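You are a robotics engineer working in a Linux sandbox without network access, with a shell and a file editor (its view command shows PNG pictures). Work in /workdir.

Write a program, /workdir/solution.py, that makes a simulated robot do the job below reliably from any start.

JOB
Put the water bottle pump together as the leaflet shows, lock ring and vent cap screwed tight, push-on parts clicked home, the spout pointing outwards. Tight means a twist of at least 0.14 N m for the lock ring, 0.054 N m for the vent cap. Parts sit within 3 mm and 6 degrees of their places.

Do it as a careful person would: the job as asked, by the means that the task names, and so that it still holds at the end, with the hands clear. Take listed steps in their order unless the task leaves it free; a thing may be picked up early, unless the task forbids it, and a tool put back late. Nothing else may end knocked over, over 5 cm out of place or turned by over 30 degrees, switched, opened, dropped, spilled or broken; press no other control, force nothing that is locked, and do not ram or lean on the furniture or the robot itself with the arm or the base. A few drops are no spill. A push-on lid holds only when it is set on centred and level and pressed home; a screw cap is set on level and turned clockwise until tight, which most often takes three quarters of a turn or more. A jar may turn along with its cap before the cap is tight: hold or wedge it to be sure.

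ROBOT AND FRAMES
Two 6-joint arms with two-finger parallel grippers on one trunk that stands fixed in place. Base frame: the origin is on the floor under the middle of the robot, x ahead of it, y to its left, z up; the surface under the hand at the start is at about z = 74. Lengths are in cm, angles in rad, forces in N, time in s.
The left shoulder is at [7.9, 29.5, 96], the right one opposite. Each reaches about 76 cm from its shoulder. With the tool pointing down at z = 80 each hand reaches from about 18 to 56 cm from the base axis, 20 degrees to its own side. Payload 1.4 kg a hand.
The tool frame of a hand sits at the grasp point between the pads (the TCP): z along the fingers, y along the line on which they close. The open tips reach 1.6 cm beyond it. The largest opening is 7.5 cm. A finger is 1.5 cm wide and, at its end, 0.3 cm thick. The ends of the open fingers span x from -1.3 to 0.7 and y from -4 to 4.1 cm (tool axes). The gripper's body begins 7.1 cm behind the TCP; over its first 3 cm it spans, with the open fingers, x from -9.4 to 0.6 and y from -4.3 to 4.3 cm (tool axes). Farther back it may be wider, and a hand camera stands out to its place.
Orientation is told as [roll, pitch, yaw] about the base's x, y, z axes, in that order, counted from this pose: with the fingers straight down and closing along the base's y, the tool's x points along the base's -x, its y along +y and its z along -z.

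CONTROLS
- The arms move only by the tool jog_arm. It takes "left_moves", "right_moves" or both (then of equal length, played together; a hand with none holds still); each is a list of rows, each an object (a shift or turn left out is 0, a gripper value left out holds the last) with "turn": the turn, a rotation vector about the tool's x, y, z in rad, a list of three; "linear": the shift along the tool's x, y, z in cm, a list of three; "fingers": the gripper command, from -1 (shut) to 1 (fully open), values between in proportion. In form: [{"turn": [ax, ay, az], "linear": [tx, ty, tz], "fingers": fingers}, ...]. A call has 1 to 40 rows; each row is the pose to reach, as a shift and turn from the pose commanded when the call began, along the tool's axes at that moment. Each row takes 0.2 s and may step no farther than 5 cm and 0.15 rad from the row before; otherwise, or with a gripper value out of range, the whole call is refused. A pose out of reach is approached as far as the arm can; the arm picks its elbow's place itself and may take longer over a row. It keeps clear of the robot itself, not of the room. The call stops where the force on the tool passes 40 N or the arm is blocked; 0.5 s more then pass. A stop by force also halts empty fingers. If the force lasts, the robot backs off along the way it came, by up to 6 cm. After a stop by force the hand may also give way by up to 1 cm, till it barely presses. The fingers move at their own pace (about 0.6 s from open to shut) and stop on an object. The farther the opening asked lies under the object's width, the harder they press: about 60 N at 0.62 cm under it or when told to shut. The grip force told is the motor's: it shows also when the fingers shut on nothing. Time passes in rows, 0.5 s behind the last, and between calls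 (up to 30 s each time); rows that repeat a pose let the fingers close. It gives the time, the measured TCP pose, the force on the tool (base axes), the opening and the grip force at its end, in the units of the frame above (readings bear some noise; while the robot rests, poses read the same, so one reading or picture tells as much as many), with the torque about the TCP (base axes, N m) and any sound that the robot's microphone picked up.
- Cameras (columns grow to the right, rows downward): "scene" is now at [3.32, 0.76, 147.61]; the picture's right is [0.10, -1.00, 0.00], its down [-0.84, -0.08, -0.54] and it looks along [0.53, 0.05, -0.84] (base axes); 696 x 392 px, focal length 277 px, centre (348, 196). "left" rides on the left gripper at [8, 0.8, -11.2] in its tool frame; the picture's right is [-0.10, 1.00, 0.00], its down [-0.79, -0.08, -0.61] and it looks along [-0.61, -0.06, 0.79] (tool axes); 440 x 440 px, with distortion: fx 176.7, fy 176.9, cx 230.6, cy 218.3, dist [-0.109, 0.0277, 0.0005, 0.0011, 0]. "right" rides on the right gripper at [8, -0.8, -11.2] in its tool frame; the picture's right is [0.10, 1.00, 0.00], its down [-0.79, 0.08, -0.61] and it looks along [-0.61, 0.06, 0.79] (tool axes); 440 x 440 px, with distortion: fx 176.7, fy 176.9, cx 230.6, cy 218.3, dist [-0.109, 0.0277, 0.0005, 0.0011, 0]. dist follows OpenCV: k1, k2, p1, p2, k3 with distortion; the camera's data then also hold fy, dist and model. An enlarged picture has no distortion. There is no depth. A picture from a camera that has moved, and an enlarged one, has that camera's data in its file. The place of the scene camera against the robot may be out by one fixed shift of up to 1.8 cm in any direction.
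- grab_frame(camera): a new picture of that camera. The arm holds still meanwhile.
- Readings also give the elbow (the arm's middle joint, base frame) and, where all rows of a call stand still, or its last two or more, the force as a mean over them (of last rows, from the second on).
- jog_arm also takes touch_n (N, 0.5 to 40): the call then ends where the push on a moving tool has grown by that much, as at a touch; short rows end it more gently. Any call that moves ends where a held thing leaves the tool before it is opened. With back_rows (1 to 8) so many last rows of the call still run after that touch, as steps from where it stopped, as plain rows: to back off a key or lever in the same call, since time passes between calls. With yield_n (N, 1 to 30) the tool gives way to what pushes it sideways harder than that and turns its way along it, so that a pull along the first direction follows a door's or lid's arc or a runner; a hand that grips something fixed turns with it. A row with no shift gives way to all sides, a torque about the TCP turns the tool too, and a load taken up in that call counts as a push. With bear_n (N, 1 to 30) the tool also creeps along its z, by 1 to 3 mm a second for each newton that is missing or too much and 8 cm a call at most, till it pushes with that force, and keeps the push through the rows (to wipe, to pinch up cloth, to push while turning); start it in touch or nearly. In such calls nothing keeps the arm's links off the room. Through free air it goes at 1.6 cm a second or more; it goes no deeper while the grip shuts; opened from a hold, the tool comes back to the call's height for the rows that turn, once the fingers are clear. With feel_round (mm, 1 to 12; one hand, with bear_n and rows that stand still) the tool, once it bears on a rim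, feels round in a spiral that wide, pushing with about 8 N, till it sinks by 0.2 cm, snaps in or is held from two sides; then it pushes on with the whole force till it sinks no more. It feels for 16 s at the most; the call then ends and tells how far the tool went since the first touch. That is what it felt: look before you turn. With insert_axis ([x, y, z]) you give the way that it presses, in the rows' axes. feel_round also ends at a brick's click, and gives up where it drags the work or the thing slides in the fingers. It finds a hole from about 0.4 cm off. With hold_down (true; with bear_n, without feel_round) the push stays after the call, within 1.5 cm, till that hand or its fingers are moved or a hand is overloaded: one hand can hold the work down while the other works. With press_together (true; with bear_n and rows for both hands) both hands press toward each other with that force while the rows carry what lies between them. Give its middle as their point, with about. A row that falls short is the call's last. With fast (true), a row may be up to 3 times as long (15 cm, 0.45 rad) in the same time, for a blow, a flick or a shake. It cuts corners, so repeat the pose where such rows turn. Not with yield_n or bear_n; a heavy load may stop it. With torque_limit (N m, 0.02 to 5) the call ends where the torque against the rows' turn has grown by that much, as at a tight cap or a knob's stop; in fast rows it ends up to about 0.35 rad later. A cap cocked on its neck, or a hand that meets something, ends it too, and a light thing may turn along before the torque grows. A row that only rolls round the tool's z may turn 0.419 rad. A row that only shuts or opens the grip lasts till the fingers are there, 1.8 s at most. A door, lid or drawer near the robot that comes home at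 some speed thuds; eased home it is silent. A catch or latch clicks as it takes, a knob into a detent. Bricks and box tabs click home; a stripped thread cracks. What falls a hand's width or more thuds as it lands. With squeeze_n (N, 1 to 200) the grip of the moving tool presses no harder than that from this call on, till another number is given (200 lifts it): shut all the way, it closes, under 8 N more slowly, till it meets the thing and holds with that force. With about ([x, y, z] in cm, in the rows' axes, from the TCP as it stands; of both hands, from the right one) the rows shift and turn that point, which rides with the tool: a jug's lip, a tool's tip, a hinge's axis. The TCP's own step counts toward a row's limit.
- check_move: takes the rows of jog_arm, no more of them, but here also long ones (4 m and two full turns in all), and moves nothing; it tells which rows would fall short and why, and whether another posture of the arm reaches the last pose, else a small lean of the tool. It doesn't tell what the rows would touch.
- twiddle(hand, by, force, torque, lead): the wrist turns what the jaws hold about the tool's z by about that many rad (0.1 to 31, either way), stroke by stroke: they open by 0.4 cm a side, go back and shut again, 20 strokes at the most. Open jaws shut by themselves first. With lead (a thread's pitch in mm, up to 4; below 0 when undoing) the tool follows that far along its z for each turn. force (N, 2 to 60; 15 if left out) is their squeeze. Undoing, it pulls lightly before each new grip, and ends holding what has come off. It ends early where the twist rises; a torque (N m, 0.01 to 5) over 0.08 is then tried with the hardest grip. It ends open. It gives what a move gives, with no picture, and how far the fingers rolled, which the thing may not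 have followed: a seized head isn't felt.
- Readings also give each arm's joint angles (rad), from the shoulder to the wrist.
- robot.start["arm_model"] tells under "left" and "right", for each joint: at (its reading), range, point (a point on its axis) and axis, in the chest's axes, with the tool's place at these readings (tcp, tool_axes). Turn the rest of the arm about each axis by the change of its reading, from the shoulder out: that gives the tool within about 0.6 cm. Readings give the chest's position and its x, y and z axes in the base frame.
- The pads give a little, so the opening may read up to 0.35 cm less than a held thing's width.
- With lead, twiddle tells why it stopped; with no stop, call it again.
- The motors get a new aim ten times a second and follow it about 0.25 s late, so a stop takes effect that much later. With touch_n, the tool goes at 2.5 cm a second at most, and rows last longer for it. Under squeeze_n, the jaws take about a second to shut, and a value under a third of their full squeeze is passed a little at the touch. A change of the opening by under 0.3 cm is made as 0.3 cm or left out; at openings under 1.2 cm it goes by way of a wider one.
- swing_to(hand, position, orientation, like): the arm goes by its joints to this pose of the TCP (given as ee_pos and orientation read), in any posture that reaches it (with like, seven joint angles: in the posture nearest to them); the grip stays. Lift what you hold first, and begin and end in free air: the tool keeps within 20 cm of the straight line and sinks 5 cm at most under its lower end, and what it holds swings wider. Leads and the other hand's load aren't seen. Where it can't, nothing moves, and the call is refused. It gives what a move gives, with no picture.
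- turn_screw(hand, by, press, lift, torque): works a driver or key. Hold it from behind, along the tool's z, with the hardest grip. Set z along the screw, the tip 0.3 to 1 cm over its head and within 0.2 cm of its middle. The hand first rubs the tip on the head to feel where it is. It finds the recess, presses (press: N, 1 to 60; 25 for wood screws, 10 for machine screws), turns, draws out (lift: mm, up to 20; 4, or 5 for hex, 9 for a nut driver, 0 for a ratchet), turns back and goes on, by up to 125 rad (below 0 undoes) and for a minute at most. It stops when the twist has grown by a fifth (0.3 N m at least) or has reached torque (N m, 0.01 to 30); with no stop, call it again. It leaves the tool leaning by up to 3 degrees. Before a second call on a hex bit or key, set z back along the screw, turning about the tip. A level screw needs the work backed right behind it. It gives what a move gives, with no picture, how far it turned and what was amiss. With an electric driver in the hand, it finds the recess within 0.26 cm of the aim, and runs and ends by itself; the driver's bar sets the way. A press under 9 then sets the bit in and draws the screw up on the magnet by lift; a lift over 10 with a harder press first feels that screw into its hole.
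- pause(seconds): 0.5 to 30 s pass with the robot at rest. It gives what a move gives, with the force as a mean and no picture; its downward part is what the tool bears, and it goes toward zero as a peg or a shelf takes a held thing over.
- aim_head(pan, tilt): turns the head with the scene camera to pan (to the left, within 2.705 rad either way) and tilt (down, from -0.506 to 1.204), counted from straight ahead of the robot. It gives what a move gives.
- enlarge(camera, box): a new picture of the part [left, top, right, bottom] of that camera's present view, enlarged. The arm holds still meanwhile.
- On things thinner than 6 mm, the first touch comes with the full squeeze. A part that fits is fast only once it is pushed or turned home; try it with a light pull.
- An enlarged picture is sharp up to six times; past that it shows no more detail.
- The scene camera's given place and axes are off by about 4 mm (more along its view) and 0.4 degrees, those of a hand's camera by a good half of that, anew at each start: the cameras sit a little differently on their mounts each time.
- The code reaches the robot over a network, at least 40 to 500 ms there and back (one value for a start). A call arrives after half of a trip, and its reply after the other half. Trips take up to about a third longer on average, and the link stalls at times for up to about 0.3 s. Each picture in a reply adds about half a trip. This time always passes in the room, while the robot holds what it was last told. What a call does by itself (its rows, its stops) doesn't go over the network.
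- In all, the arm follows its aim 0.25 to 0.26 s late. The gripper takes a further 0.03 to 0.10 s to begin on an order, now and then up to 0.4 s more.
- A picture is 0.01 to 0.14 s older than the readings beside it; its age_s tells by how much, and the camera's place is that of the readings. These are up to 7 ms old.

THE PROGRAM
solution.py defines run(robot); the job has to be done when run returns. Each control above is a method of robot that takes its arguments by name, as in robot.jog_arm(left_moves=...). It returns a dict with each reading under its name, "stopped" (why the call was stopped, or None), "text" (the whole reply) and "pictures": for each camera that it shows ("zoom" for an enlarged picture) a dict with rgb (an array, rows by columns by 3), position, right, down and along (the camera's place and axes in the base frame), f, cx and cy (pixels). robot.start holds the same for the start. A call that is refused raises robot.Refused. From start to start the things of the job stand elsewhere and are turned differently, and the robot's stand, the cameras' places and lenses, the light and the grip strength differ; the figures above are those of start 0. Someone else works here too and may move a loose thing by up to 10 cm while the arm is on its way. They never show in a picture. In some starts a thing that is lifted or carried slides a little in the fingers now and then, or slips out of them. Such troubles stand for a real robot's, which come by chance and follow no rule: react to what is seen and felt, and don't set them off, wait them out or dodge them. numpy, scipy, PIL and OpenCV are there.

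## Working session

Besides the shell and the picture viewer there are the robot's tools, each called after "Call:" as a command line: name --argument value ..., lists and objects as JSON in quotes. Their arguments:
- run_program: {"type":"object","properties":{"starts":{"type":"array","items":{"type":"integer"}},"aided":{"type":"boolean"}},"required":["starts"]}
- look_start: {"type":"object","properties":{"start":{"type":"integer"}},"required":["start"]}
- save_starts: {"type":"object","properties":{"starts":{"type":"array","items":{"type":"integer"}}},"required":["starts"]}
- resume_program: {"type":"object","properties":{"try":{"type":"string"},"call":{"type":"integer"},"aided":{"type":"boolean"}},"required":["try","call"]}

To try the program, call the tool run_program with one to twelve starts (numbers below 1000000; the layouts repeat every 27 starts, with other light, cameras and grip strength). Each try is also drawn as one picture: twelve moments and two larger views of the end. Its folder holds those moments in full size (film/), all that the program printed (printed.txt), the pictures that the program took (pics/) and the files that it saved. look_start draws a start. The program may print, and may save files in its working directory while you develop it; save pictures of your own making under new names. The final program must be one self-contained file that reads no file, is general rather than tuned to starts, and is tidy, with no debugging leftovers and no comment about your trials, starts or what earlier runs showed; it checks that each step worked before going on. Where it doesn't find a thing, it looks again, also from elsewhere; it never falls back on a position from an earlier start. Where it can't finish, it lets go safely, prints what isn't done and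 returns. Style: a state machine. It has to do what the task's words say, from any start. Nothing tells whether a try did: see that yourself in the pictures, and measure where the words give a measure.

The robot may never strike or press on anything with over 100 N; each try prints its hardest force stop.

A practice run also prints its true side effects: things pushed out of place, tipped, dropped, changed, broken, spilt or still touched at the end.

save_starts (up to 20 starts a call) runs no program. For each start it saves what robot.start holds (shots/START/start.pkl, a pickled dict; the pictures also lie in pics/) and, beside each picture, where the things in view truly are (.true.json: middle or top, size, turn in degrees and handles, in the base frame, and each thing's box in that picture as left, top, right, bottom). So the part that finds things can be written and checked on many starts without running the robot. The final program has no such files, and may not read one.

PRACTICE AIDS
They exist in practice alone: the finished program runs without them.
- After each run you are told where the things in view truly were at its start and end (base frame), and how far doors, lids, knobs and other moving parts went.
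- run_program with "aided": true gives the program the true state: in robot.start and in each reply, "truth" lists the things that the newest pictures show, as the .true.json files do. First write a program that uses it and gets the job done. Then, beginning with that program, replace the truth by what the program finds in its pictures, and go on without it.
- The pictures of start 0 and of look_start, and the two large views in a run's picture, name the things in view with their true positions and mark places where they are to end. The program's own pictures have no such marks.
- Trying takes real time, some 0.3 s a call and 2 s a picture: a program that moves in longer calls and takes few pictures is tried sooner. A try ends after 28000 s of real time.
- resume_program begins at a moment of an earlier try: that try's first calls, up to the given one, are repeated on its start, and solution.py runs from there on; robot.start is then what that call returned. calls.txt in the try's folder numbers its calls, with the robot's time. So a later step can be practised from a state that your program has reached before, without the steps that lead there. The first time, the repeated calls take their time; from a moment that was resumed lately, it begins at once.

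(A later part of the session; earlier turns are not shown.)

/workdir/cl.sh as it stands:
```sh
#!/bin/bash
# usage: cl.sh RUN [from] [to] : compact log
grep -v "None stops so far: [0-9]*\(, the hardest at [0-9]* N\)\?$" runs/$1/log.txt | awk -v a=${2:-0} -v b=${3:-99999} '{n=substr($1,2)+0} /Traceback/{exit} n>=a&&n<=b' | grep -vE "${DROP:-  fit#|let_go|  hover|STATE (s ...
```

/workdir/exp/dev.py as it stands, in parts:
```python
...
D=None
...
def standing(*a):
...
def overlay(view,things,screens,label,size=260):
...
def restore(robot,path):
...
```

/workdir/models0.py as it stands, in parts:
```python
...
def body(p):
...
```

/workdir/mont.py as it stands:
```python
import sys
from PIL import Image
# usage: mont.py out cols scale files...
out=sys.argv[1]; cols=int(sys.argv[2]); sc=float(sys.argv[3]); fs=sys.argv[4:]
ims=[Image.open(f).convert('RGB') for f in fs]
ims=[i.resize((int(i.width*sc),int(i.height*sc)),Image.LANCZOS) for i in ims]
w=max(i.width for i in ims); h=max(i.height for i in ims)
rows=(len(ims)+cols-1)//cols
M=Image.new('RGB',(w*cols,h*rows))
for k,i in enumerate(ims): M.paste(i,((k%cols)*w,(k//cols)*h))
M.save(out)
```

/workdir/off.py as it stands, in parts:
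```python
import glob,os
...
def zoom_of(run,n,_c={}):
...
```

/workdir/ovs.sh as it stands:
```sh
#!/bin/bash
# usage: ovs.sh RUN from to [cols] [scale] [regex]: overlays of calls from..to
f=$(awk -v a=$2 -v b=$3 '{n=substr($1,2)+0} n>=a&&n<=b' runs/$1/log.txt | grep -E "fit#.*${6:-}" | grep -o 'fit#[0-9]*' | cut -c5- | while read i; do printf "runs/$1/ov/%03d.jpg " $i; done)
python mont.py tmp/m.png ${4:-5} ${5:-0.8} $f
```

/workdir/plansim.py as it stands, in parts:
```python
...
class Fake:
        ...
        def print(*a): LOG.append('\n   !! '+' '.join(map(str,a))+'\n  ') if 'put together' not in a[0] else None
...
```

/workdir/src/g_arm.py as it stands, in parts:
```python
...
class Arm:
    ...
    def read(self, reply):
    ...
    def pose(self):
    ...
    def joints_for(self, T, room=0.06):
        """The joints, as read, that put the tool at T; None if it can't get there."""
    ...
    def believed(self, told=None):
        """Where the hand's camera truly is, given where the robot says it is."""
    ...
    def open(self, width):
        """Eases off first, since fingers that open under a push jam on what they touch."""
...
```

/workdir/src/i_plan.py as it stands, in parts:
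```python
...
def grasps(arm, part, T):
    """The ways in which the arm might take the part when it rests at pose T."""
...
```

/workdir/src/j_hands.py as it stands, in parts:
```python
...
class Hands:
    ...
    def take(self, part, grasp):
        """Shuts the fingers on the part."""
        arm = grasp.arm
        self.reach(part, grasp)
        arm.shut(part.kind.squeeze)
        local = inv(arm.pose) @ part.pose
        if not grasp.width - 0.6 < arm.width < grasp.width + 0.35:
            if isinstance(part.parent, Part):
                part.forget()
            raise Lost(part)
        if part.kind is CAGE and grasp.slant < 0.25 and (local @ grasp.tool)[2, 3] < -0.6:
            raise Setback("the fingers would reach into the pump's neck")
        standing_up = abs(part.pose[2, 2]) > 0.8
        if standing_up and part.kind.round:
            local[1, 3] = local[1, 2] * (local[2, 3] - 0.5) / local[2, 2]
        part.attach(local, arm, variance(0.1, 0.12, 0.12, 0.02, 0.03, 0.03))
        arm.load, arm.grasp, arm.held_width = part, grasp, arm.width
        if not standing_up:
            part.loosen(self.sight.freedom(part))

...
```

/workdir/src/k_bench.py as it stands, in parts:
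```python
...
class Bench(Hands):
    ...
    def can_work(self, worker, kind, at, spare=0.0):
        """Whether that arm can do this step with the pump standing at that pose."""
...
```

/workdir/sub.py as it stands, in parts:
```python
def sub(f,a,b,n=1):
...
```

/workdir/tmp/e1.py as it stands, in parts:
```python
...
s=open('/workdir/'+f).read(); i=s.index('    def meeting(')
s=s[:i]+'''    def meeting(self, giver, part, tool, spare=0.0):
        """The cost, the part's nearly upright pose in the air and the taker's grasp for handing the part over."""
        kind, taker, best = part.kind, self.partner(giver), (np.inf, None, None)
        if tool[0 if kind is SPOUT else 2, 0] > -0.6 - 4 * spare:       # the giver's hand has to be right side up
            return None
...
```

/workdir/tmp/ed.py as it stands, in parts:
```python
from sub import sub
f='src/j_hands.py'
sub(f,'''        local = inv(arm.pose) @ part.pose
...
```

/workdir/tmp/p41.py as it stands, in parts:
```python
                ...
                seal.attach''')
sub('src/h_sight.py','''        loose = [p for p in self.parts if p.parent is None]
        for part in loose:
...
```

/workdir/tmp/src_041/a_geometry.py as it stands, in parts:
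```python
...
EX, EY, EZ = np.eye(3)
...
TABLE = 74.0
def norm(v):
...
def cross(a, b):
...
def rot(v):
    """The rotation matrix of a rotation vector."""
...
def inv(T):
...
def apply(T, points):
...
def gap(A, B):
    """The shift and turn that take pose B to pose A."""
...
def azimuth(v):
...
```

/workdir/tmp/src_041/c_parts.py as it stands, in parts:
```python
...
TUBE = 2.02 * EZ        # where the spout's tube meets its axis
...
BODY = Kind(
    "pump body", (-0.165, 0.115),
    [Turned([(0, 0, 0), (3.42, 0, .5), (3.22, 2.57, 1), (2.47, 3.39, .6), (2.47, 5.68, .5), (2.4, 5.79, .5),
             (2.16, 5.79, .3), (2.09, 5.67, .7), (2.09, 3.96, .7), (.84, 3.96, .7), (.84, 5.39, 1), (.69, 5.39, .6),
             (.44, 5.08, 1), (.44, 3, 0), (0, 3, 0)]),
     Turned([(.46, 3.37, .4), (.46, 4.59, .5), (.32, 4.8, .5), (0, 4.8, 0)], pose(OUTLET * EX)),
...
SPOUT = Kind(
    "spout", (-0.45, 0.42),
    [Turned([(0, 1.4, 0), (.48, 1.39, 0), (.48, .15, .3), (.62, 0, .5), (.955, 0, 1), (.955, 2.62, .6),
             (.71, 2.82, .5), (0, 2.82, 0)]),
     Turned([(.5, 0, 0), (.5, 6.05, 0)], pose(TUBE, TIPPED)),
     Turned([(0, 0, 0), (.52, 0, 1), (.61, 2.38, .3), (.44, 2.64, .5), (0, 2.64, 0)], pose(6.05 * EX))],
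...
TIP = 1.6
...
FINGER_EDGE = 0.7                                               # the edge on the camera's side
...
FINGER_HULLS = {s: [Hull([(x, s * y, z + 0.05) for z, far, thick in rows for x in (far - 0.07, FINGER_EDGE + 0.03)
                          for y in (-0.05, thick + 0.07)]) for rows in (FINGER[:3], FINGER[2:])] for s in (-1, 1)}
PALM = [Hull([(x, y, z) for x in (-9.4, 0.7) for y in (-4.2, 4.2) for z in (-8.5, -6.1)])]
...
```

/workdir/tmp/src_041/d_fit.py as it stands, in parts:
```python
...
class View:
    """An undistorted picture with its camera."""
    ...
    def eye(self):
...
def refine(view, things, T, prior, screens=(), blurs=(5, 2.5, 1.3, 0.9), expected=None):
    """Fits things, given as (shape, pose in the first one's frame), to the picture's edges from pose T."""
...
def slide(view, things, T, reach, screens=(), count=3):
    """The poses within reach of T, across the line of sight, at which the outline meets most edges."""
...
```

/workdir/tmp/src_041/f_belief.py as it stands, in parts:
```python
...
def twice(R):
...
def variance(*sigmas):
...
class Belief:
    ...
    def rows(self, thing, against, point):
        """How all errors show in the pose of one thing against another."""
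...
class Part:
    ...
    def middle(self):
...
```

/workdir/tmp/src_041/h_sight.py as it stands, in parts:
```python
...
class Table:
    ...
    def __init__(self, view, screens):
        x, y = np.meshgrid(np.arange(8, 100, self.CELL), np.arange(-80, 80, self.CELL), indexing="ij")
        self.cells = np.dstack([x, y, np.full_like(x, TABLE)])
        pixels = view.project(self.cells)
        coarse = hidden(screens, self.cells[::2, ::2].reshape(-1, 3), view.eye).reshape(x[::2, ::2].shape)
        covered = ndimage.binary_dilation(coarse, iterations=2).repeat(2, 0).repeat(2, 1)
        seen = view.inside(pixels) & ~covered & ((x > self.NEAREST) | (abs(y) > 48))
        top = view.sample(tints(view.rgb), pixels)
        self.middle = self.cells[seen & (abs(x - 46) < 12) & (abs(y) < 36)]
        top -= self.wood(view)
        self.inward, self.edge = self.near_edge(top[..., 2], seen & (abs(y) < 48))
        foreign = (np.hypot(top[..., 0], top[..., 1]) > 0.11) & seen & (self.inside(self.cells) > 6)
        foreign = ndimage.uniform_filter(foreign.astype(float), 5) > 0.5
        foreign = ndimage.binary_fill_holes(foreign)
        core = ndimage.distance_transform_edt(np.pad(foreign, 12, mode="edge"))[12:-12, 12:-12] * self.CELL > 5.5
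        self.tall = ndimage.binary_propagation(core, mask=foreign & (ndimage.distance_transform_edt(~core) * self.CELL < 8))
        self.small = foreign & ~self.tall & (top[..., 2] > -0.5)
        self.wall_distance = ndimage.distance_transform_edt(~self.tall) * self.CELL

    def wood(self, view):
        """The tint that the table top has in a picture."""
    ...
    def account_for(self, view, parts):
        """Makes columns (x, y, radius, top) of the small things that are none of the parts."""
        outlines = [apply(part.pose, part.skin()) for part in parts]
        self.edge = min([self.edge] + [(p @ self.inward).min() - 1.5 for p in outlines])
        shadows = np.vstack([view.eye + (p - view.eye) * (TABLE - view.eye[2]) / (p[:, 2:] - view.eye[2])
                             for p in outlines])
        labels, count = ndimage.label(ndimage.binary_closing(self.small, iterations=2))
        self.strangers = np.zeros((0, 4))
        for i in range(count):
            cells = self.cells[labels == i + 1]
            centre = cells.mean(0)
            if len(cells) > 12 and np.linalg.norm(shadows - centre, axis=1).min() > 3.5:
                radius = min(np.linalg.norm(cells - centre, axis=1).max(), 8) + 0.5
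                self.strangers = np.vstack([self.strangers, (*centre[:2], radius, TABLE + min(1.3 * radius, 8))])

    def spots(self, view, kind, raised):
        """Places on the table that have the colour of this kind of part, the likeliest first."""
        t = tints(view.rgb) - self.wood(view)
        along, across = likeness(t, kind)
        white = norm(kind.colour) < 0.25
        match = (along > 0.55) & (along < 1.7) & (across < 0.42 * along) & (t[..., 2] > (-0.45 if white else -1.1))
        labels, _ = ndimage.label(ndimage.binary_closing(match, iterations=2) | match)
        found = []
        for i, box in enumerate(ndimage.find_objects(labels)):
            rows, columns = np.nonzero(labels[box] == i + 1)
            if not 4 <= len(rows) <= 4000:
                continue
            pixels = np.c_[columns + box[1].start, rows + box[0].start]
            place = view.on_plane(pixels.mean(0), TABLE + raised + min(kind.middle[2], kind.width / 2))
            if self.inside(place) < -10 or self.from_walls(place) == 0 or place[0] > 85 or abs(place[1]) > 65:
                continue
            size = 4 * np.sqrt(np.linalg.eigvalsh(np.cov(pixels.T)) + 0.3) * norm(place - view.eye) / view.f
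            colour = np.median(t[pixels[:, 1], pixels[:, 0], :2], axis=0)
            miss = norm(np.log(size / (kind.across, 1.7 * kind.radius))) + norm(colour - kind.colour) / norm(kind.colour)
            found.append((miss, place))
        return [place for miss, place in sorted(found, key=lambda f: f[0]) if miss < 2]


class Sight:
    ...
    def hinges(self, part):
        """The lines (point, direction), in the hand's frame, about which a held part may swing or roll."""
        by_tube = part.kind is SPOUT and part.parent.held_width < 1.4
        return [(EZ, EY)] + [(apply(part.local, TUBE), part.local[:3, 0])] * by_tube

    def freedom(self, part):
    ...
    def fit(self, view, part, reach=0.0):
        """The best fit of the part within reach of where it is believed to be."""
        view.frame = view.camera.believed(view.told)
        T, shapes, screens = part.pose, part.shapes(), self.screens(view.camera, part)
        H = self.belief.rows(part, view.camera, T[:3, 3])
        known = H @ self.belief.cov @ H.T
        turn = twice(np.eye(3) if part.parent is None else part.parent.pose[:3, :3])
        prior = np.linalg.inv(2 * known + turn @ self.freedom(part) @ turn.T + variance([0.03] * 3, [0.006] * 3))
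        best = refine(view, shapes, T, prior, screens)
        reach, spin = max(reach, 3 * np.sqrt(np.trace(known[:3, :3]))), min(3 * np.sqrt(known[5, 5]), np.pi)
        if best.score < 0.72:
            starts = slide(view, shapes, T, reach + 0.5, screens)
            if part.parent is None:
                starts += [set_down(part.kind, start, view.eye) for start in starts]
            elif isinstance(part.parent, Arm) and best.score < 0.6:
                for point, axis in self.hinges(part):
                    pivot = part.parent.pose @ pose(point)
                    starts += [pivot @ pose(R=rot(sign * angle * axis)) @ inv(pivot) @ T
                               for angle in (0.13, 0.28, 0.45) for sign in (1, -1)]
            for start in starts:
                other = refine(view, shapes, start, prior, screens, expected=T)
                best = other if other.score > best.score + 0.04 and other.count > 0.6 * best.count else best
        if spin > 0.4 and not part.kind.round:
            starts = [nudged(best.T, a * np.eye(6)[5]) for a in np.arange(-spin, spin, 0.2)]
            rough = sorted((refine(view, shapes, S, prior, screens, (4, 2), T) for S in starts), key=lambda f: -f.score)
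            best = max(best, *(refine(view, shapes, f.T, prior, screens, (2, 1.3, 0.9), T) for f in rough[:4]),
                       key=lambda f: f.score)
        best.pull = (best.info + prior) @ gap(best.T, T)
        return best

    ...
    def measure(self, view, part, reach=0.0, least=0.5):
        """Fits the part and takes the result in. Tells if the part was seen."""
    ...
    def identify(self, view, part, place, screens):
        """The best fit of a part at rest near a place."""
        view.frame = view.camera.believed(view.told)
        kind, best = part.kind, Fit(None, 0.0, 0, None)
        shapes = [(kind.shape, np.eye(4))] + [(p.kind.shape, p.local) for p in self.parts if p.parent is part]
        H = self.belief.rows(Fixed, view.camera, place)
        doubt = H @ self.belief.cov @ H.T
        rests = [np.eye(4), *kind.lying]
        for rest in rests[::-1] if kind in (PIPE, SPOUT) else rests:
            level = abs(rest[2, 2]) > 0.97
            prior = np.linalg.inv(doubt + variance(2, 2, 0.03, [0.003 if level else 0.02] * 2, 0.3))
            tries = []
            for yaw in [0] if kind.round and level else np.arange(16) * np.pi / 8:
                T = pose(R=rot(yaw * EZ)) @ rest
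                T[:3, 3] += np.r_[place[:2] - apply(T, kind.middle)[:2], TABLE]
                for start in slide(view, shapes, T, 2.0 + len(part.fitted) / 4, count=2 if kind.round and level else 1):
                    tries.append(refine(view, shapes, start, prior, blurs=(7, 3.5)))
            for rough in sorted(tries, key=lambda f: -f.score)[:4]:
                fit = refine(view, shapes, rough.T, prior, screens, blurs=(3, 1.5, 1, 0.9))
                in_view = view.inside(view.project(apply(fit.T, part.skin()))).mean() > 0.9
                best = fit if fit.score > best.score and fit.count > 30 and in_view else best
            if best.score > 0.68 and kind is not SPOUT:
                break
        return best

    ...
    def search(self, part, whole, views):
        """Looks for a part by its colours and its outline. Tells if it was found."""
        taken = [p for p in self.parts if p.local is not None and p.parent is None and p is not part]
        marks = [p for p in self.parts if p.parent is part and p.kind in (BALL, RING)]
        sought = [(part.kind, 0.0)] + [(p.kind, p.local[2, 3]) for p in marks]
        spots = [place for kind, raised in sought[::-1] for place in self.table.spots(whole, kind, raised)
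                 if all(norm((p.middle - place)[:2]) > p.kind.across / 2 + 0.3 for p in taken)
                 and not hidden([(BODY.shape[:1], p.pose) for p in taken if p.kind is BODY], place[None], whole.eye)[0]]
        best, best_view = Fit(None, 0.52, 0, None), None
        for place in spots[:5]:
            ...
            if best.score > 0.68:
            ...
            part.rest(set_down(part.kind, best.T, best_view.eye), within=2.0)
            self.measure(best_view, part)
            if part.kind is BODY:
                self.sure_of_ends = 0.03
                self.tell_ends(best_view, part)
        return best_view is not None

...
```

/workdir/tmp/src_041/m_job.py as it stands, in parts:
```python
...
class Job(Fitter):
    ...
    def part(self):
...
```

View /workdir/tmp/m.png

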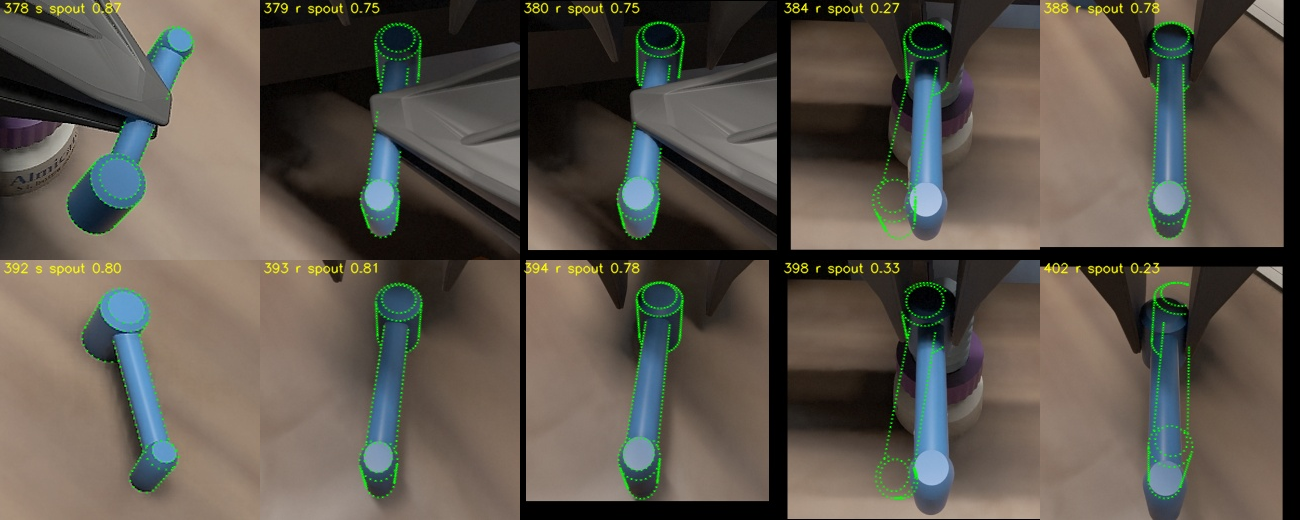

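```bash
cd /workdir && cat > tmp/t.py <<'E'
exec(open('/workdir/off.py').read())
import time
def load(run,k):
    v,side,name,T,fT,members,arms=pickle.load(open('/workdir/runs/%s/ov/%03d.pkl'%(run,k),'rb'))
    view=View(dict(rgb=v['rgb'],right=v['frame'][:3,0],down=v['frame'][:3,1],along=v['frame'][:3,2],position=v['frame'][:3,3],f=v['f'],cx=v['centre'][0]+.5,cy=v['centre'][1]+.5))
    return view,side,T,arms
class C: side='r'
k_=0
for run,k in (('047_start40',384),('047_start40',398),('047_start40',402),('047_start39',299),('047_start39',313),('047_start53',339)):
    view,side,T,arms=load(run,k); view.camera=C
    A,w=arms[side=='right']
    screens=[(FINGER_HULLS[s], A @ pose(s * w / 2 * EY)) for s in (-1, 1)]+[(PALM,A)]
    local=inv(A)@T
    hinges=[(EZ,EY),(local[:3,3],local[:3,2])]
    swings=[np.r_[cross(axis, local[:3, 3] - point), axis] for point, axis in hinges]
    F=variance(0.3, 0.05, 0.3, 0.03, 0.05, 0.05) + sum(0.04 * np.outer(s, s) for s in swings)
    turn=twice(A[:3,:3]); prior=np.linalg.inv(turn@F@turn.T+variance([0.1]*3,[0.03]*3))
    shapes=[(SPOUT.shape,np.eye(4))]
    t0=time.time(); res=[]
    for angles in itertools.product((0,.13,-.13,.28,-.28,.45,-.45),repeat=2):
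        S=T
        for (point,axis),a in list(zip(hinges,angles))[::-1]:
            pivot=A@pose(point); S=pivot@pose(R=rot(a*axis))@inv(pivot)@S
        f=refine(view,shapes,S,prior,screens,expected=T); res.append((f.score,angles,f))
    res.sort(key=lambda r:-r[0]); f=res[0][2]
    print(run,k,'w %.2f'%w,'%.1fs'%(time.time()-t0),[(round(r[0],2),r[1]) for r in res[:6]],gap(inv(A)@f.T,local)*(1,1,1,57,57,57))
    D.k=k_=k_+1; overlay(view,[(SPOUT.shape,f.T)],screens,'%s %d %.2f'%(run[-2:],k,f.score))
E
python tmp/t.py && python mont.py tmp/m.png 6 0.9 tmp/o/ov/00[1-6].jpg
```

```text
047_start40 384 w 1.79 0.6s [(0.76, (0, 0.13)), (0.76, (-0.13, 0.13)), (0.62, (-0.28, 0.13)), (0.58, (0.28, 0.13)), (0.53, (0.13, 0.13)), (0.48, (-0.45, 0.13))] [-0.12 -0.21 -0.11 -0.15 -4.31 -5.86]
047_start40 398 w 1.82 0.6s [(0.75, (-0.13, 0.13)), (0.51, (0.13, 0.13)), (0.51, (0, 0.13)), (0.34, (-0.45, 0.13)), (0.32, (-0.28, 0)), (0.3, (-0.45, 0.45))] [ 0.12 -0.31 -0.08 -0.65 -1.6  -6.7 ]
047_start40 402 w 1.82 0.7s [(0.77, (0, 0.13)), (0.77, (0.13, 0.13)), (0.64, (-0.13, 0.13)), (0.57, (-0.45, 0.13)), (0.53, (-0.28, 0.13)), (0.37, (0.28, 0.13))] [-0.4  -0.01  0.05 -0.7  -2.43 -5.46]
047_start39 299 w 1.81 0.7s [(0.69, (-0.13, -0.13)), (0.69, (0, -0.13)), (0.46, (-0.28, -0.13)), (0.43, (0.28, 0)), (0.43, (-0.45, -0.13)), (0.37, (0.13, 0))] [-0.23 -0.01  0.21  0.33 -2.81  5.8 ]
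047_start39 313 w 1.81 0.7s [(0.68, (-0.13, 0.13)), (0.68, (0, 0.13)), (0.56, (-0.28, 0.13)), (0.54, (-0.45, 0.13)), (0.47, (0.13, 0.13)), (0.43, (0.28, 0.13))] [-0.01 -0.29 -0.16 -0.89 -1.89 -5.22]
047_start53 339 w 1.82 0.7s [(0.74, (-0.13, 0.13)), (0.74, (0, 0.13)), (0.54, (-0.45, 0.13)), (0.54, (-0.28, 0.13)), (0.5, (0.13, 0.13)), (0.44, (-0.45, 0.28))] [ 0.04 -0.24  0.01 -1.31 -1.49 -7.26]
```

View /workdir/tmp/m.png

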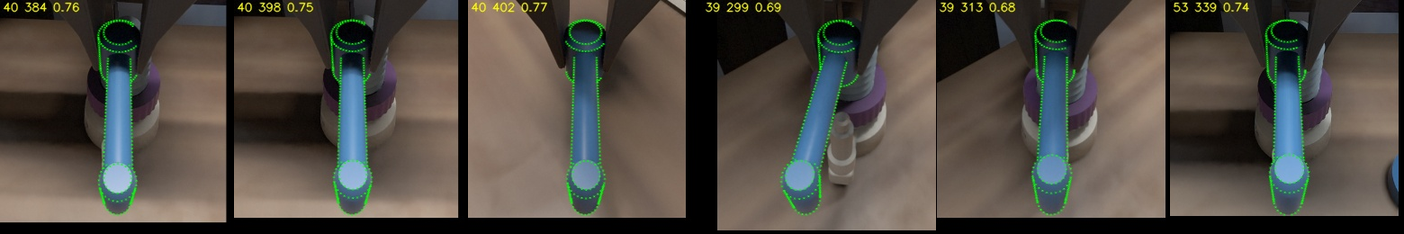

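```bash
cd /workdir && cat > tmp/p.py <<'E'
from sub import sub
sub('src/h_sight.py','''        by_tube = part.kind is SPOUT and part.parent.held_width < 1.4
        return [(EZ, EY)] + [(apply(part.local, TUBE), part.local[:3, 0])] * by_tube
''','''        if part.kind is not SPOUT:
            return [(EZ, EY)]
        by_tube = part.parent.held_width < 1.4
        return [(EZ, EY), (apply(part.local, TUBE), part.local[:3, 0 if by_tube else 2])]

    def swung(self, part):
        """Poses that a held part may have swung or rolled to."""
        poses = [part.local]
        for point, axis in self.hinges(part)[::-1]:
            poses = [pose(point, rot(angle * axis)) @ pose(-point) @ T
                     for T in poses for angle in (0, 0.13, -0.13, 0.28, -0.28, 0.45, -0.45)]
        return [part.parent.pose @ T for T in poses[1:]]
''')
sub('src/h_sight.py','''            elif isinstance(part.parent, Arm) and best.score < 0.6:
                for point, axis in self.hinges(part):
                    pivot = part.parent.pose @ pose(point)
                    starts += [pivot @ pose(R=rot(sign * angle * axis)) @ inv(pivot) @ T
                               for angle in (0.13, 0.28, 0.45) for sign in (1, -1)]
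''','''            elif isinstance(part.parent, Arm) and best.score < (0.66 if part.kind is SPOUT else 0.6):
                starts += self.swung(part)
''')
sub('src/j_hands.py','''        if not standing_up:
            part.loosen''','''        if not standing_up or part.kind is SPOUT:
            part.loosen''')
E
PYTHONPATH=.:$PYTHONPATH python tmp/p.py; ls runs/047_start40/cp | sort -n | tail -12; grep -n enlarge runs/047_start40/calls.txt | awk '$1+0>1250' | head -40 | cut -c1-150; cat src/f_belief.py | sed -n 60,145p
```

```text
1184_recover.pkl
1205_survey.pkl
1210_fetch.pkl
1219_fit.pkl
1233_recover.pkl
1254_survey.pkl
1289_recover.pkl
1289_survey.pkl
1302_fetch.pkl
1302_recover.pkl
1302_survey.pkl
1315_fetch.pkl
1255:1255 2694.7 s enlarge
1256:1256 2695.5 s enlarge
1257:1257 2696.2 s enlarge
1258:1258 2697.0 s enlarge
1259:1259 2697.7 s enlarge
1261:1261 2702.3 s enlarge
1262:1262 2703.1 s enlarge
1265:1265 2711.4 s enlarge
1266:1266 2712.0 s enlarge
1268:1268 2717.4 s enlarge
1270:1270 2720.2 s enlarge
1272:1272 2723.2 s enlarge
1275:1275 2730.3 s enlarge
1276:1276 2731.0 s enlarge
1277:1277 2732.3 s enlarge
1279:1279 2736.8 s enlarge
1280:1280 2737.5 s enlarge
1282:1282 2741.8 s enlarge
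1283:1283 2742.5 s enlarge
1284:1284 2743.8 s enlarge
1286:1286 2747.7 s enlarge
1287:1287 2748.3 s enlarge
1288:1288 2749.4 s enlarge
1290:1290 2754.2 s enlarge
1291:1291 2755.1 s enlarge
1292:1292 2755.9 s enlarge
1293:1293 2756.6 s enlarge
1294:1294 2757.3 s enlarge
1296:1296 2762.1 s enlarge
1297:1297 2763.6 s enlarge
1300:1300 2771.6 s enlarge
1301:1301 2772.3 s enlarge
1303:1303 2777.4 s enlarge
1304:1304 2778.2 s enlarge
1305:1305 2778.9 s enlarge
1306:1306 2779.6 s enlarge
1307:1307 2780.3 s enlarge
1309:1309 2785.2 s enlarge
1310:1310 2786.4 s enlarge
1313:1313 2794.3 s enlarge


class Part:
    """A part and its pose: on the table, or in the frame of the hand or the body that carries it."""

    def __init__(self, kind, belief):
        self.kind, self.belief = kind, belief
        self.local, self.parent, self.fitted = None, None, []

    @property
    def pose(self):
        return self.local if self.parent is None else self.parent.pose @ self.local

    @property
    def known(self):
        return self.local is not None and getattr(self.parent, "known", True)

    @property
    def loose(self):
        """Whether it stands about, on the table or on the pump, neither carried nor counted as fitted."""
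        on_part = isinstance(self.parent, Part) and self.parent.loose and self not in self.parent.fitted
        return self.local is not None and (self.parent is None or on_part)

    @property
    def middle(self):
        return apply(self.pose, self.kind.middle)

    @property
    def upright(self):
        return self.pose[2, 2] > 0.97

    def put(self, T, parent, cov):
        self.attach(T if parent is None else inv(parent.pose) @ T, parent, cov)

    def attach(self, local, parent, cov):
        self.forget()
        self.parent, self.local = parent, local
        self.belief.start(self, cov)

    def forget(self):
        if isinstance(self.parent, Part) and self in self.parent.fitted:
            self.parent.fitted.remove(self)
        self.parent = self.local = None

    def rest(self, T, within=0.3):
        """Stands or lies on the table at about T."""
        exact = 0.003 if abs(T[2, 2]) > 0.97 else 0.02
        self.put(T, None, variance(within, within, 3 * exact + 0.02, exact, exact, min(within / 5, 0.3)))

    def loosen(self, cov):
        self.belief.fade(self, np.ones(6), cov)

    def correct(self, step):
        if self.local is not None:
            if self.kind is BALL:       # only its middle matters
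                step = np.r_[step[:3] + cross(step[3:], self.local[:3, :3] @ BALL.middle), 0, 0, 0]
            self.local = nudged(self.local, step)

    def terms(self, point):
        block = lever(self.pose[:3, 3], point)
        if self.parent is None:
            return [(self, block)]
        return [(self, block @ twice(self.parent.pose[:3, :3])), *self.parent.terms(point)]

    def members(self):
        """Its kind and the kinds of the parts fitted to it, with their poses in its frame."""
        return [(self.kind, np.eye(4))] + [(part.kind, part.local) for part in self.fitted]

    def bears(self, kind):
        return any(part.kind is kind for part in self.fitted)

    def shapes(self):
        return [(kind.shape, at) for kind, at in self.members()]

    def skin(self):
        return np.vstack([apply(at, kind.skin) for kind, at in self.members()])

    def columns(self):
        """Upright columns (x, y, radius, top) that cover it."""
        T = self.pose
        if not self.upright:
            p = apply(T, self.skin())
            return np.c_[p[:, :2], np.full(len(p), 0.2), p[:, 2]]
        tops = np.vstack([np.c_[apply(T @ at, np.c_[k.bulk[:, 0], 0 * k.bulk[:, 0], k.bulk[:, 2]]), k.bulk[:, 3]]
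                          for k, at in self.members()])
        return tops[:, [0, 1, 3, 2]]
```

```bash
cd /workdir && cat > tmp/t.py <<'E'
exec(open('/workdir/off.py').read())
ims=[]
for n in (1255,1259,1301):
    v=zoom_of('047_start40',n); ims.append(cv2.resize(v.rgb[:,:,::-1],(int(v.size[0]*392/v.size[1]),392)))
cv2.imwrite('/workdir/tmp/m.png',np.hstack(ims))
H=restore(None,'/workdir/runs/047_start40/cp/1302_fetch.pkl'); s=H.parts[SPOUT]; print(s.pose, H.body.pose)
for arm in H.arms:
    print(arm.side,'can work',H.can_work(arm,SPOUT,H.body.pose))
    room=H.room(arm,[s],alone=True)
    for g in grasps(arm,s,s.pose): print(arm.side,g.slant,standing(room,g,s.pose@g.tool),arm.joints_for(s.pose@g.tool,-1))
E
python tmp/t.py
```

```text
[[ -0.99   0.17  -0.    40.95]
 [ -0.17  -0.99   0.   -27.46]
 [ -0.     0.     1.    74.  ]
 [  0.     0.     0.     1.  ]] [[ 0.63  0.78  0.   36.33]
 [-0.78  0.63  0.   -4.12]
 [ 0.   -0.01  1.   73.99]
 [ 0.    0.    0.    1.  ]]
left can work False
left 0 None None
left 0.2 None None
left 0.4 None None
left 0.6 None None
left 0.78 None None
left 0.9 None None
left 0.97 None None
left 0.4 None None
right can work True
right 0 None [ 0.07  0.61  1.95  0.49  1.53 -0.09]
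right 0.2 None [ 0.07  0.57  2.02  0.39  1.53 -0.1 ]
right 0.4 None [ 0.06  0.45  2.26  0.08  1.51 -0.1 ]
right 0.6 None [ 0.05  0.39  2.47 -0.28  1.48 -0.1 ]
right 0.78 None [ 0.03  0.41  2.65 -0.66  1.46 -0.1 ]
right 0.9 None [ 0.02  0.49  2.75 -0.95  1.44 -0.09]
right 0.97 None [ 0.02  0.56  2.79 -1.14  1.43 -0.09]
right 0.4 None [ 0.09  1.1   1.16  1.31  1.57 -0.08]
```

View /workdir/tmp/m.png

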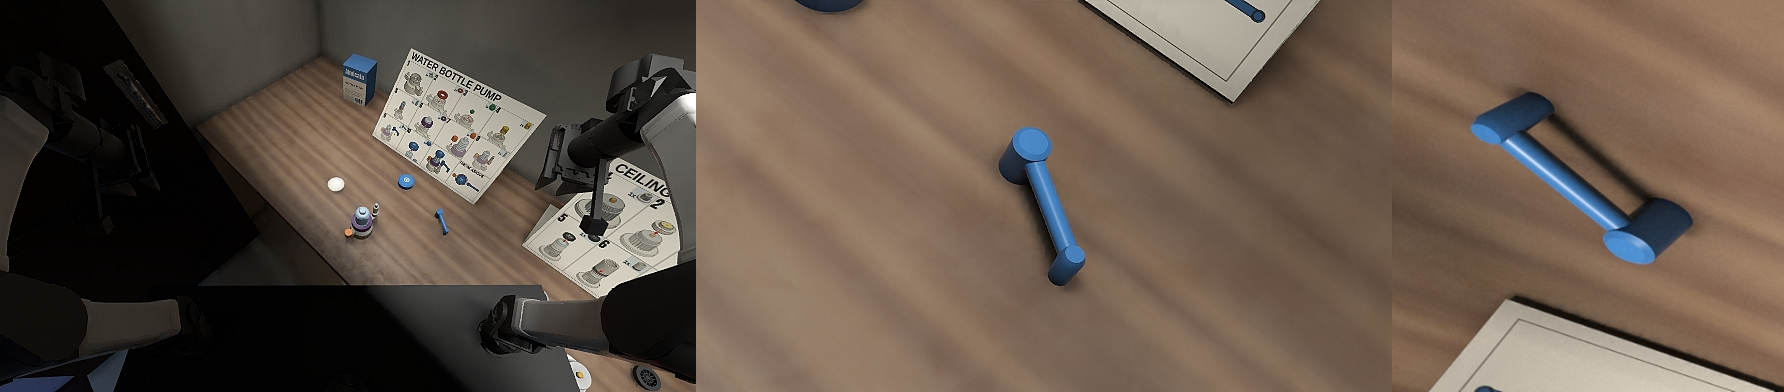

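```bash
cd /workdir && cat > tmp/t.py <<'E'
exec(open('/workdir/off.py').read())
H=restore(None,'/workdir/runs/047_start40/cp/1289_survey.pkl'); S=H.sight; s=H.parts[SPOUT]
print(S.table.strangers)
whole=zoom_of('047_start40',1255); whole.camera=S.head; whole.frame=S.head.believed(whole.told)
view=zoom_of('047_start40',1259); view.camera=S.head; view.frame=S.head.believed(view.told)
spots=S.table.spots(whole,SPOUT,0); print(spots)
kind=SPOUT; shapes=[(kind.shape,np.eye(4))]
Hh=S.belief.rows(Fixed,S.head,spots[0]); doubt=Hh@S.belief.cov@Hh.T
for place in spots:
  print('place',place,S.identify(view,s,place,[]).score)
place=spots[0]
for n in (16,24,32):
 for rest in [np.eye(4)]:
    prior=np.linalg.inv(doubt + variance(2, 2, 0.03, [0.003] * 2, 0.3)); tries=[]
    for yaw in np.arange(n)*2*np.pi/n:
        T = pose(R=rot(yaw * EZ)) @ rest
        T[:3, 3] += np.r_[place[:2] - apply(T, kind.middle)[:2], TABLE]
        for start in slide(view, shapes, T, 2.0, count=1):
            f=refine(view, shapes, start, prior, blurs=(7, 3.5)); g=refine(view, shapes, f.T, prior, blurs=(3, 1.5, 1, 0.9)); tries.append((round(f.score,2),round(g.score,2),round(yaw,2),round(azimuth(g.T[:3,0]),2)))
    print(n,sorted(tries)[::-1][:8])
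E
python tmp/t.py
```

```text
[[ 34.19 -77.36   4.65  80.04]
 [ 39.55 -28.79   5.11  80.64]
 [ 43.18 -66.15   5.69  81.4 ]]
[array([ 38.76, -28.34,  74.95]), array([39.93, -4.48, 74.95]), array([ 52.89, -19.07,  74.95])]
place [ 38.76 -28.34  74.95] 0.4965359228868963
place [39.93 -4.48 74.95] 0.0
place [ 52.89 -19.07  74.95] 0.0
16 [(0.47, 0.5, np.float64(3.14), -3.11), (0.37, 0.38, np.float64(3.93), -2.56), (0.36, 0.42, np.float64(2.75), 2.98), (0.34, 0.39, np.float64(3.53), -2.84), (0.34, 0.34, np.float64(4.71), -1.42), (0.34, 0.33, np.float64(4.32), -1.94), (0.3, 0.31, np.float64(0.39), 0.35), (0.27, 0.44, np.float64(0.0), 0.16)]
24 [(0.8, 0.81, np.float64(3.4), -2.98), (0.47, 0.5, np.float64(3.14), -3.11), (0.44, 0.44, np.float64(0.26), 0.18), (0.42, 0.42, np.float64(2.88), 3.01), (0.4, 0.43, np.float64(3.67), -2.75), (0.37, 0.38, np.float64(3.93), -2.56), (0.34, 0.34, np.float64(4.71), -1.42), (0.33, 0.33, np.float64(4.19), -2.15)]
32 [(0.81, 0.81, np.float64(3.34), -2.98), (0.47, 0.5, np.float64(3.14), -3.11), (0.45, 0.44, np.float64(0.2), 0.18), (0.44, 0.47, np.float64(2.95), 3.11), (0.39, 0.42, np.float64(3.73), -2.75), (0.37, 0.38, np.float64(3.93), -2.56), (0.36, 0.42, np.float64(2.75), 2.98), (0.34, 0.39, np.float64(3.53), -2.84)]
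```

```bash
cd /workdir && cat > tmp/p.py <<'E'
from sub import sub
sub('src/h_sight.py','''            for yaw in [0] if kind.round and level else np.arange(16) * np.pi / 8:
''','''            for yaw in [0] if kind.round and level else np.arange(0, 2, 1 / 8 if kind is BODY else 1 / 16) * np.pi:
''')
sub('src/h_sight.py','''        self.wall_distance = ndimage.distance_transform_edt(~self.tall) * self.CELL
''','''        self.wall_distance = ndimage.distance_transform_edt(~self.tall) * self.CELL
        self.strangers = np.zeros((0, 4))
''')
sub('src/h_sight.py','''        self.strangers = np.zeros((0, 4))
        for i in range(count):
''','''        for i in range(count):
''')
sub('src/h_sight.py','''    def spots(self, view, kind, raised):
''','''    def recognise(self, part):
        """Takes back the column of a small thing that has turned out to be this part."""
        apart = np.linalg.norm(self.strangers[:, :2] - part.middle[:2], axis=1)
        self.strangers = self.strangers[apart > np.maximum(self.strangers[:, 2], 3.5)]

    def spots(self, view, kind, raised):
''')
sub('src/h_sight.py','''            self.measure(best_view, part)
            if part.kind is BODY:
''','''            self.measure(best_view, part)
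            self.table.recognise(part)
            if part.kind is BODY:
''')
E
PYTHONPATH=.:$PYTHONPATH python tmp/p.py; DROP='let_go|station' W=200 ./cl.sh 047_start53 925 1010 | head -80
```

```text
925 fit#316 s spout 0.78 158 [-0.13 -0.3  -0.12] [0.8 0.  0.2]
925 STATE fetch spout
925 take spout left 0.67
927 fit#317 l spout 0.76 293 [-0.03 -0.16 -0.1 ] [-0.1  0.1 -0.1]
929 hover l 1 calls; miss [-0.04  0.14  0.05] [ 0.  -0.1 -0.2] up 38 lag [  6  15  15  -7 -12   6]
930 fit#318 l spout 0.74 387 [ 0.04 -0.04 -0.09] [ 0.  -0.   0.1]
933 hover l 3 calls; miss [ 0.08 -0.06 -0.05] [ 0.  -0.3 -0.4] up 33 lag [  5  14   8 -10 -11   5]
934 descend [-0.16  0.02 -0.   -0.03  0.45  0.29] F [-1.  2.  5.  7.  2. -4.]
936 hand_over left
937 fit#319 l spout 0.85 241 [-0.06  0.05 -0.43] [-2.4 12.8  0.3]
939 fit#320 l spout 0.90 207 [ 0.22 -0.23  0.17] [-1.3 -0.2  0.5]
940 fit#321 s spout 0.91 218 [ 0.07 -0.18 -0.07] [0.6 0.5 0.2]
940 take spout right 0.00
942 fit#322 r spout 0.78 204 [-0.31  0.11 -0.08] [0.9 1.4 0.4]
944 hover r 1 calls; miss [ 0.11  0.08 -0.02] [ 0.2 -0.2 -0. ] up 27 lag [  4  12  11 -13   6   7]
945 fit#323 r spout 0.77 262 [-0.15  0.09 -0.14] [0.3 1.4 0.3]
945 hover r 0 calls; miss [ 0.07  0.06 -0.01] [0.3 0.2 0.1] up 28 lag [  4  12  11 -13   6   7]
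946 descend [-0.13 -0.04 -0.22 -0.68  0.12  0.1 ] F [-1. -1.  2.  3.  0.  7.]
951 STATE fit spout
951 hold left spout
954 fit#324 l pump body 0.77 608 [ 0.02  0.02 -0.02] [ 0.1  0.  -0.3]
956 hover l 1 calls; miss [0.02 0.03 0.  ] [-0.2 -0.2 -0.1] up 30 lag [  4  13  -5 -12  10   7]
957 fit#325 l pump body 0.77 314 [-0.15  0.08  0.02] [-0.1  0.  -0.6]
957 hover l 0 calls; miss [-0.01  0.03  0.02] [-0.2 -0.2 -0.3] up 30 lag [  4  13  -5 -12  10   7]
958 REPLY jog_arm stopped in row 3 (left hand): the force on the tool passed its limit at 40 N ();  stopped in row 3 (left hand): the force on the tool passed its limit at 40 N (the readings are from 
958 TROUBLE Blocked('the left arm stopped in row 3 (left hand): the force on the tool passed its limit at 40 N (); ') run < descend < desc_ < reach < hold < set_on < fit
958 STATE recover spout
963 fit#326 s pump body 0.81 731 [ 0.04 -0.01 -0.04] [-0.1 -0.3  0.3]
964 fit#327 s dish 0.74 140 [-0.01  0.01  0.03] [ 0.  -0.2  0.1]
964 fit#328 s press top 0.92 229 [-0.   -0.    0.01] [-0.  -0.1  0.1]
964 put_away right
964 put_down right 
967 fit#329 r spout 0.80 248 [ 0.24  0.29 -0.11] [ 0.9 -0.2  0.5]
970 hover r 2 calls; miss [-0.26  0.    0.17] [0.1 0.6 0. ] up 33 lag [ 4 21  6  1 10  6]
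973 descend [ 0.41  0.08  0.07 -0.   -1.03  0.06] F [-5. -1.  7. 11.  8.  3.]
977 STATE survey spout
979 fit#330 s pump body 0.81 731 [ 0.04 -0.01 -0.04] [-0.1 -0.3  0.2]
980 fit#331 s dish 0.74 140 [-0.01  0.    0.03] [ 0.  -0.2  0.1]
980 fit#332 s press top 0.92 229 [-0.   -0.    0.01] [-0.  -0.1  0.1]
981 fit#333 s spout 0.74 158 [-0.2   0.15 -0.11] [-0.1 -0.1 -0.5]
981 STATE fetch spout
981 take spout right 0.20
983 fit#334 r spout 0.84 221 [ 0.08  0.03 -0.11] [0.1 0.  0.4]
985 hover r 1 calls; miss [ 0.19  0.1  -0.13] [ 0.2 -0.5 -0.1] up 22 lag [ 8 21  6 -6 10 -7]
986 fit#335 r spout 0.83 287 [ 0.06 -0.05 -0.09] [ 0.  -0.1  0. ]
987 hover r 1 calls; miss [ 0.08 -0.06 -0.05] [ 0.3 -0.1 -0.2] up 24 lag [ 3 21  4 -7  8 -7]
988 descend [-0.15  0.08 -0.07 -0.26  0.47  0.31] F [-2. -1.  3.  4.  5.  0.]
990 STATE fit spout
990 hold left spout
993 fit#336 l pump body 0.79 610 [-0.03 -0.07  0.01] [ 0.   0.  -0.2]
996 hover l 2 calls; miss [-0.1   0.08  0.07] [ 0.7  0.2 -0.1] up 28 lag [ 6 16 -3 -4 10 -5]
997 fit#337 l pump body 0.76 314 [0.04 0.19 0.01] [-0.1  0.  -0.2]
999 hover l 2 calls; miss [ 0.05 -0.04 -0.04] [ 0.3 -0.1 -0.2] up 34 lag [ 6 25 -3 -9  9 -5]
1001 descend [-0.02  0.01  0.11 -0.47 -0.01  0.14] F [-2.  3.  8. 10.  7.  0.]
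1005 engage right 
1005 land right 
1006 fit#338 r pump body 0.44 375 [0.03 0.06 0.02] [0.2 0.3 1.5]
1007 fit#339 r spout 0.35 243 [-0.17  0.4  -0.04] [10.   6.6 -3.3]
1007 TROUBLE Setback("the spout can't be seen in the hand") look < land < engage < set_on < fit
1007 STATE recover spout
```

```bash
cd /workdir && cat > tmp/t.py <<'E'
exec(open('/workdir/off.py').read())
rec=pickle.load(open('/workdir/runs/047_start53/rec.pkl','rb'))
for n,name,k,r,st in rec:
    if 951<=n<=960 or 996<=n<=1002:
        aim,q,T=st[0]; print(n,name,k,'tip',apply(T,TIP*EZ),'edge',apply(T,(FINGER_EDGE,0,TIP)),'F',r['left_ft_force'],'w',r['left_width'],'q',q,'lag',((aim-q)*1000).round(), r['stopped'])
E
python tmp/t.py;  ./ovs.sh 047_start53 954 997 5 1.2 'l pump'
```

```text
951 jog_arm {} tip [ 32.01  39.61 102.19] edge [ 31.41  39.37 101.94] F [-1.0, -0.7, -3.9] w 2.44 q [-0.35 -0.18  1.77  1.18  1.56  0.02] lag [-12.  -4. -28.  45.  27. -38.] None
952 jog_arm {} tip [ 31.36  39.72 102.16] edge [ 30.74  39.49 101.92] F [0.4, -1.4, -2.8] w 2.44 q [-0.35 -0.18  1.76  1.2   1.57  0.01] lag [-12.  -3. -25.  20.  13. -20.] None
953 jog_arm {} tip [28.93  2.31 81.97] edge [28.6   2.71 81.51] F [0.9, 0.7, 4.3] w 3.95 q [ 0.9   0.11  2.51 -0.22  1.57 -0.  ] lag [ 10.   3.  16. -44.  18. -15.] None
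955 jog_arm {} tip [31.45 -0.76 75.84] edge [31.13 -0.37 75.36] F [-2.6, 5.6, 4.8] w 3.95 q [ 0.91  0.46  2.42 -0.51  1.57  0.  ] lag [  7.  15.  -8. -38.  16.  13.] None
956 jog_arm {} tip [31.88 -1.38 75.63] edge [31.57 -1.   75.14] F [-1.9, 3.5, 3.5] w 3.95 q [ 0.91  0.49  2.42 -0.57  1.57  0.01] lag [  4.  13.  -5. -12.  10.   7.] None
958 jog_arm {} tip [31.63 -1.02 74.62] edge [31.31 -0.62 74.14] F [-0.8, 1.1, 2.3] w 3.95 q [ 0.9   0.52  2.42 -0.57  1.57  0.  ] lag [0. 0. 0. 0. 0. 0.] stopped in row 3 (left hand): the force on the tool passed its limit at 40 N (the readings are from after the stop); the commanded pose is now the measured one
959 jog_arm {} tip [28.13  3.19 87.53] edge [27.81  3.58 87.04] F [-0.7, -0.3, -4.9] w 3.95 q [ 0.9  -0.13  2.49 -0.01  1.57  0.  ] lag [ -3. -17. -22.  31.   2. -13.] None
960 swing_to {'hand': 'left', 'position': [27.083013678273772, 3.382001854645509, 88.77017519886537], 'orientation': [-0.0039995076093991, -0.7830205593758143, -0.8969308596761936], 'like': [0.8994875707057897, -0.1263684752704634, 0.0, 2.4919087379292755, -0.006953114851257158, 1.5685649840893952, 0.001673948415169369]} tip [27.98  3.52 87.3 ] edge [27.65  3.92 86.82] F [-1.5, 0.4, -0.2] w 3.95 q [ 0.9  -0.13  2.49  0.01  1.57  0.  ] lag [  1.  -0.  -1. -13.   1.  -0.] None
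996 jog_arm {} tip [32.01 -1.42 75.51] edge [31.7  -1.05 75.01] F [-2.0, 2.6, 4.3] w 3.95 q [ 0.9   0.5   2.43 -0.61  1.57  0.  ] lag [ 6. 16. -3. -4. 10. -5.] None
998 jog_arm {} tip [32.08 -1.28 75.44] edge [31.77 -0.9  74.94] F [0.5, 1.4, 2.9] w 3.95 q [ 0.9   0.5   2.43 -0.6   1.57  0.  ] lag [ 9. 16. -4.  3. 11. -5.] None
999 jog_arm {} tip [31.94 -1.39 75.85] edge [31.63 -1.01 75.35] F [0.0, 3.0, 4.0] w 3.95 q [ 0.9   0.48  2.43 -0.59  1.57  0.  ] lag [ 6. 25. -3. -9.  9. -5.] None
1000 jog_arm {} tip [31.51 -0.88 74.61] edge [31.19 -0.49 74.12] F [-0.8, 0.3, 4.1] w 3.95 q [ 0.9   0.52  2.43 -0.59  1.57  0.  ] lag [ 4. 27. -4. -5.  9. -5.] None
1001 jog_arm {} tip [31.53 -0.85 74.59] edge [31.21 -0.46 74.1 ] F [-1.5, 3.0, 7.5] w 3.95 q [ 0.9   0.52  2.43 -0.59  1.57  0.  ] lag [ 5. 32. -5. -4. 10. -5.] None
1002 jog_arm {} tip [31.44 -0.94 74.58] edge [31.12 -0.55 74.09] F [0.7, 1.4, 9.2] w 3.95 q [ 0.9   0.52  2.43 -0.59  1.56  0.  ] lag [-0. 45. 15. 56.  1.  2.] None
```

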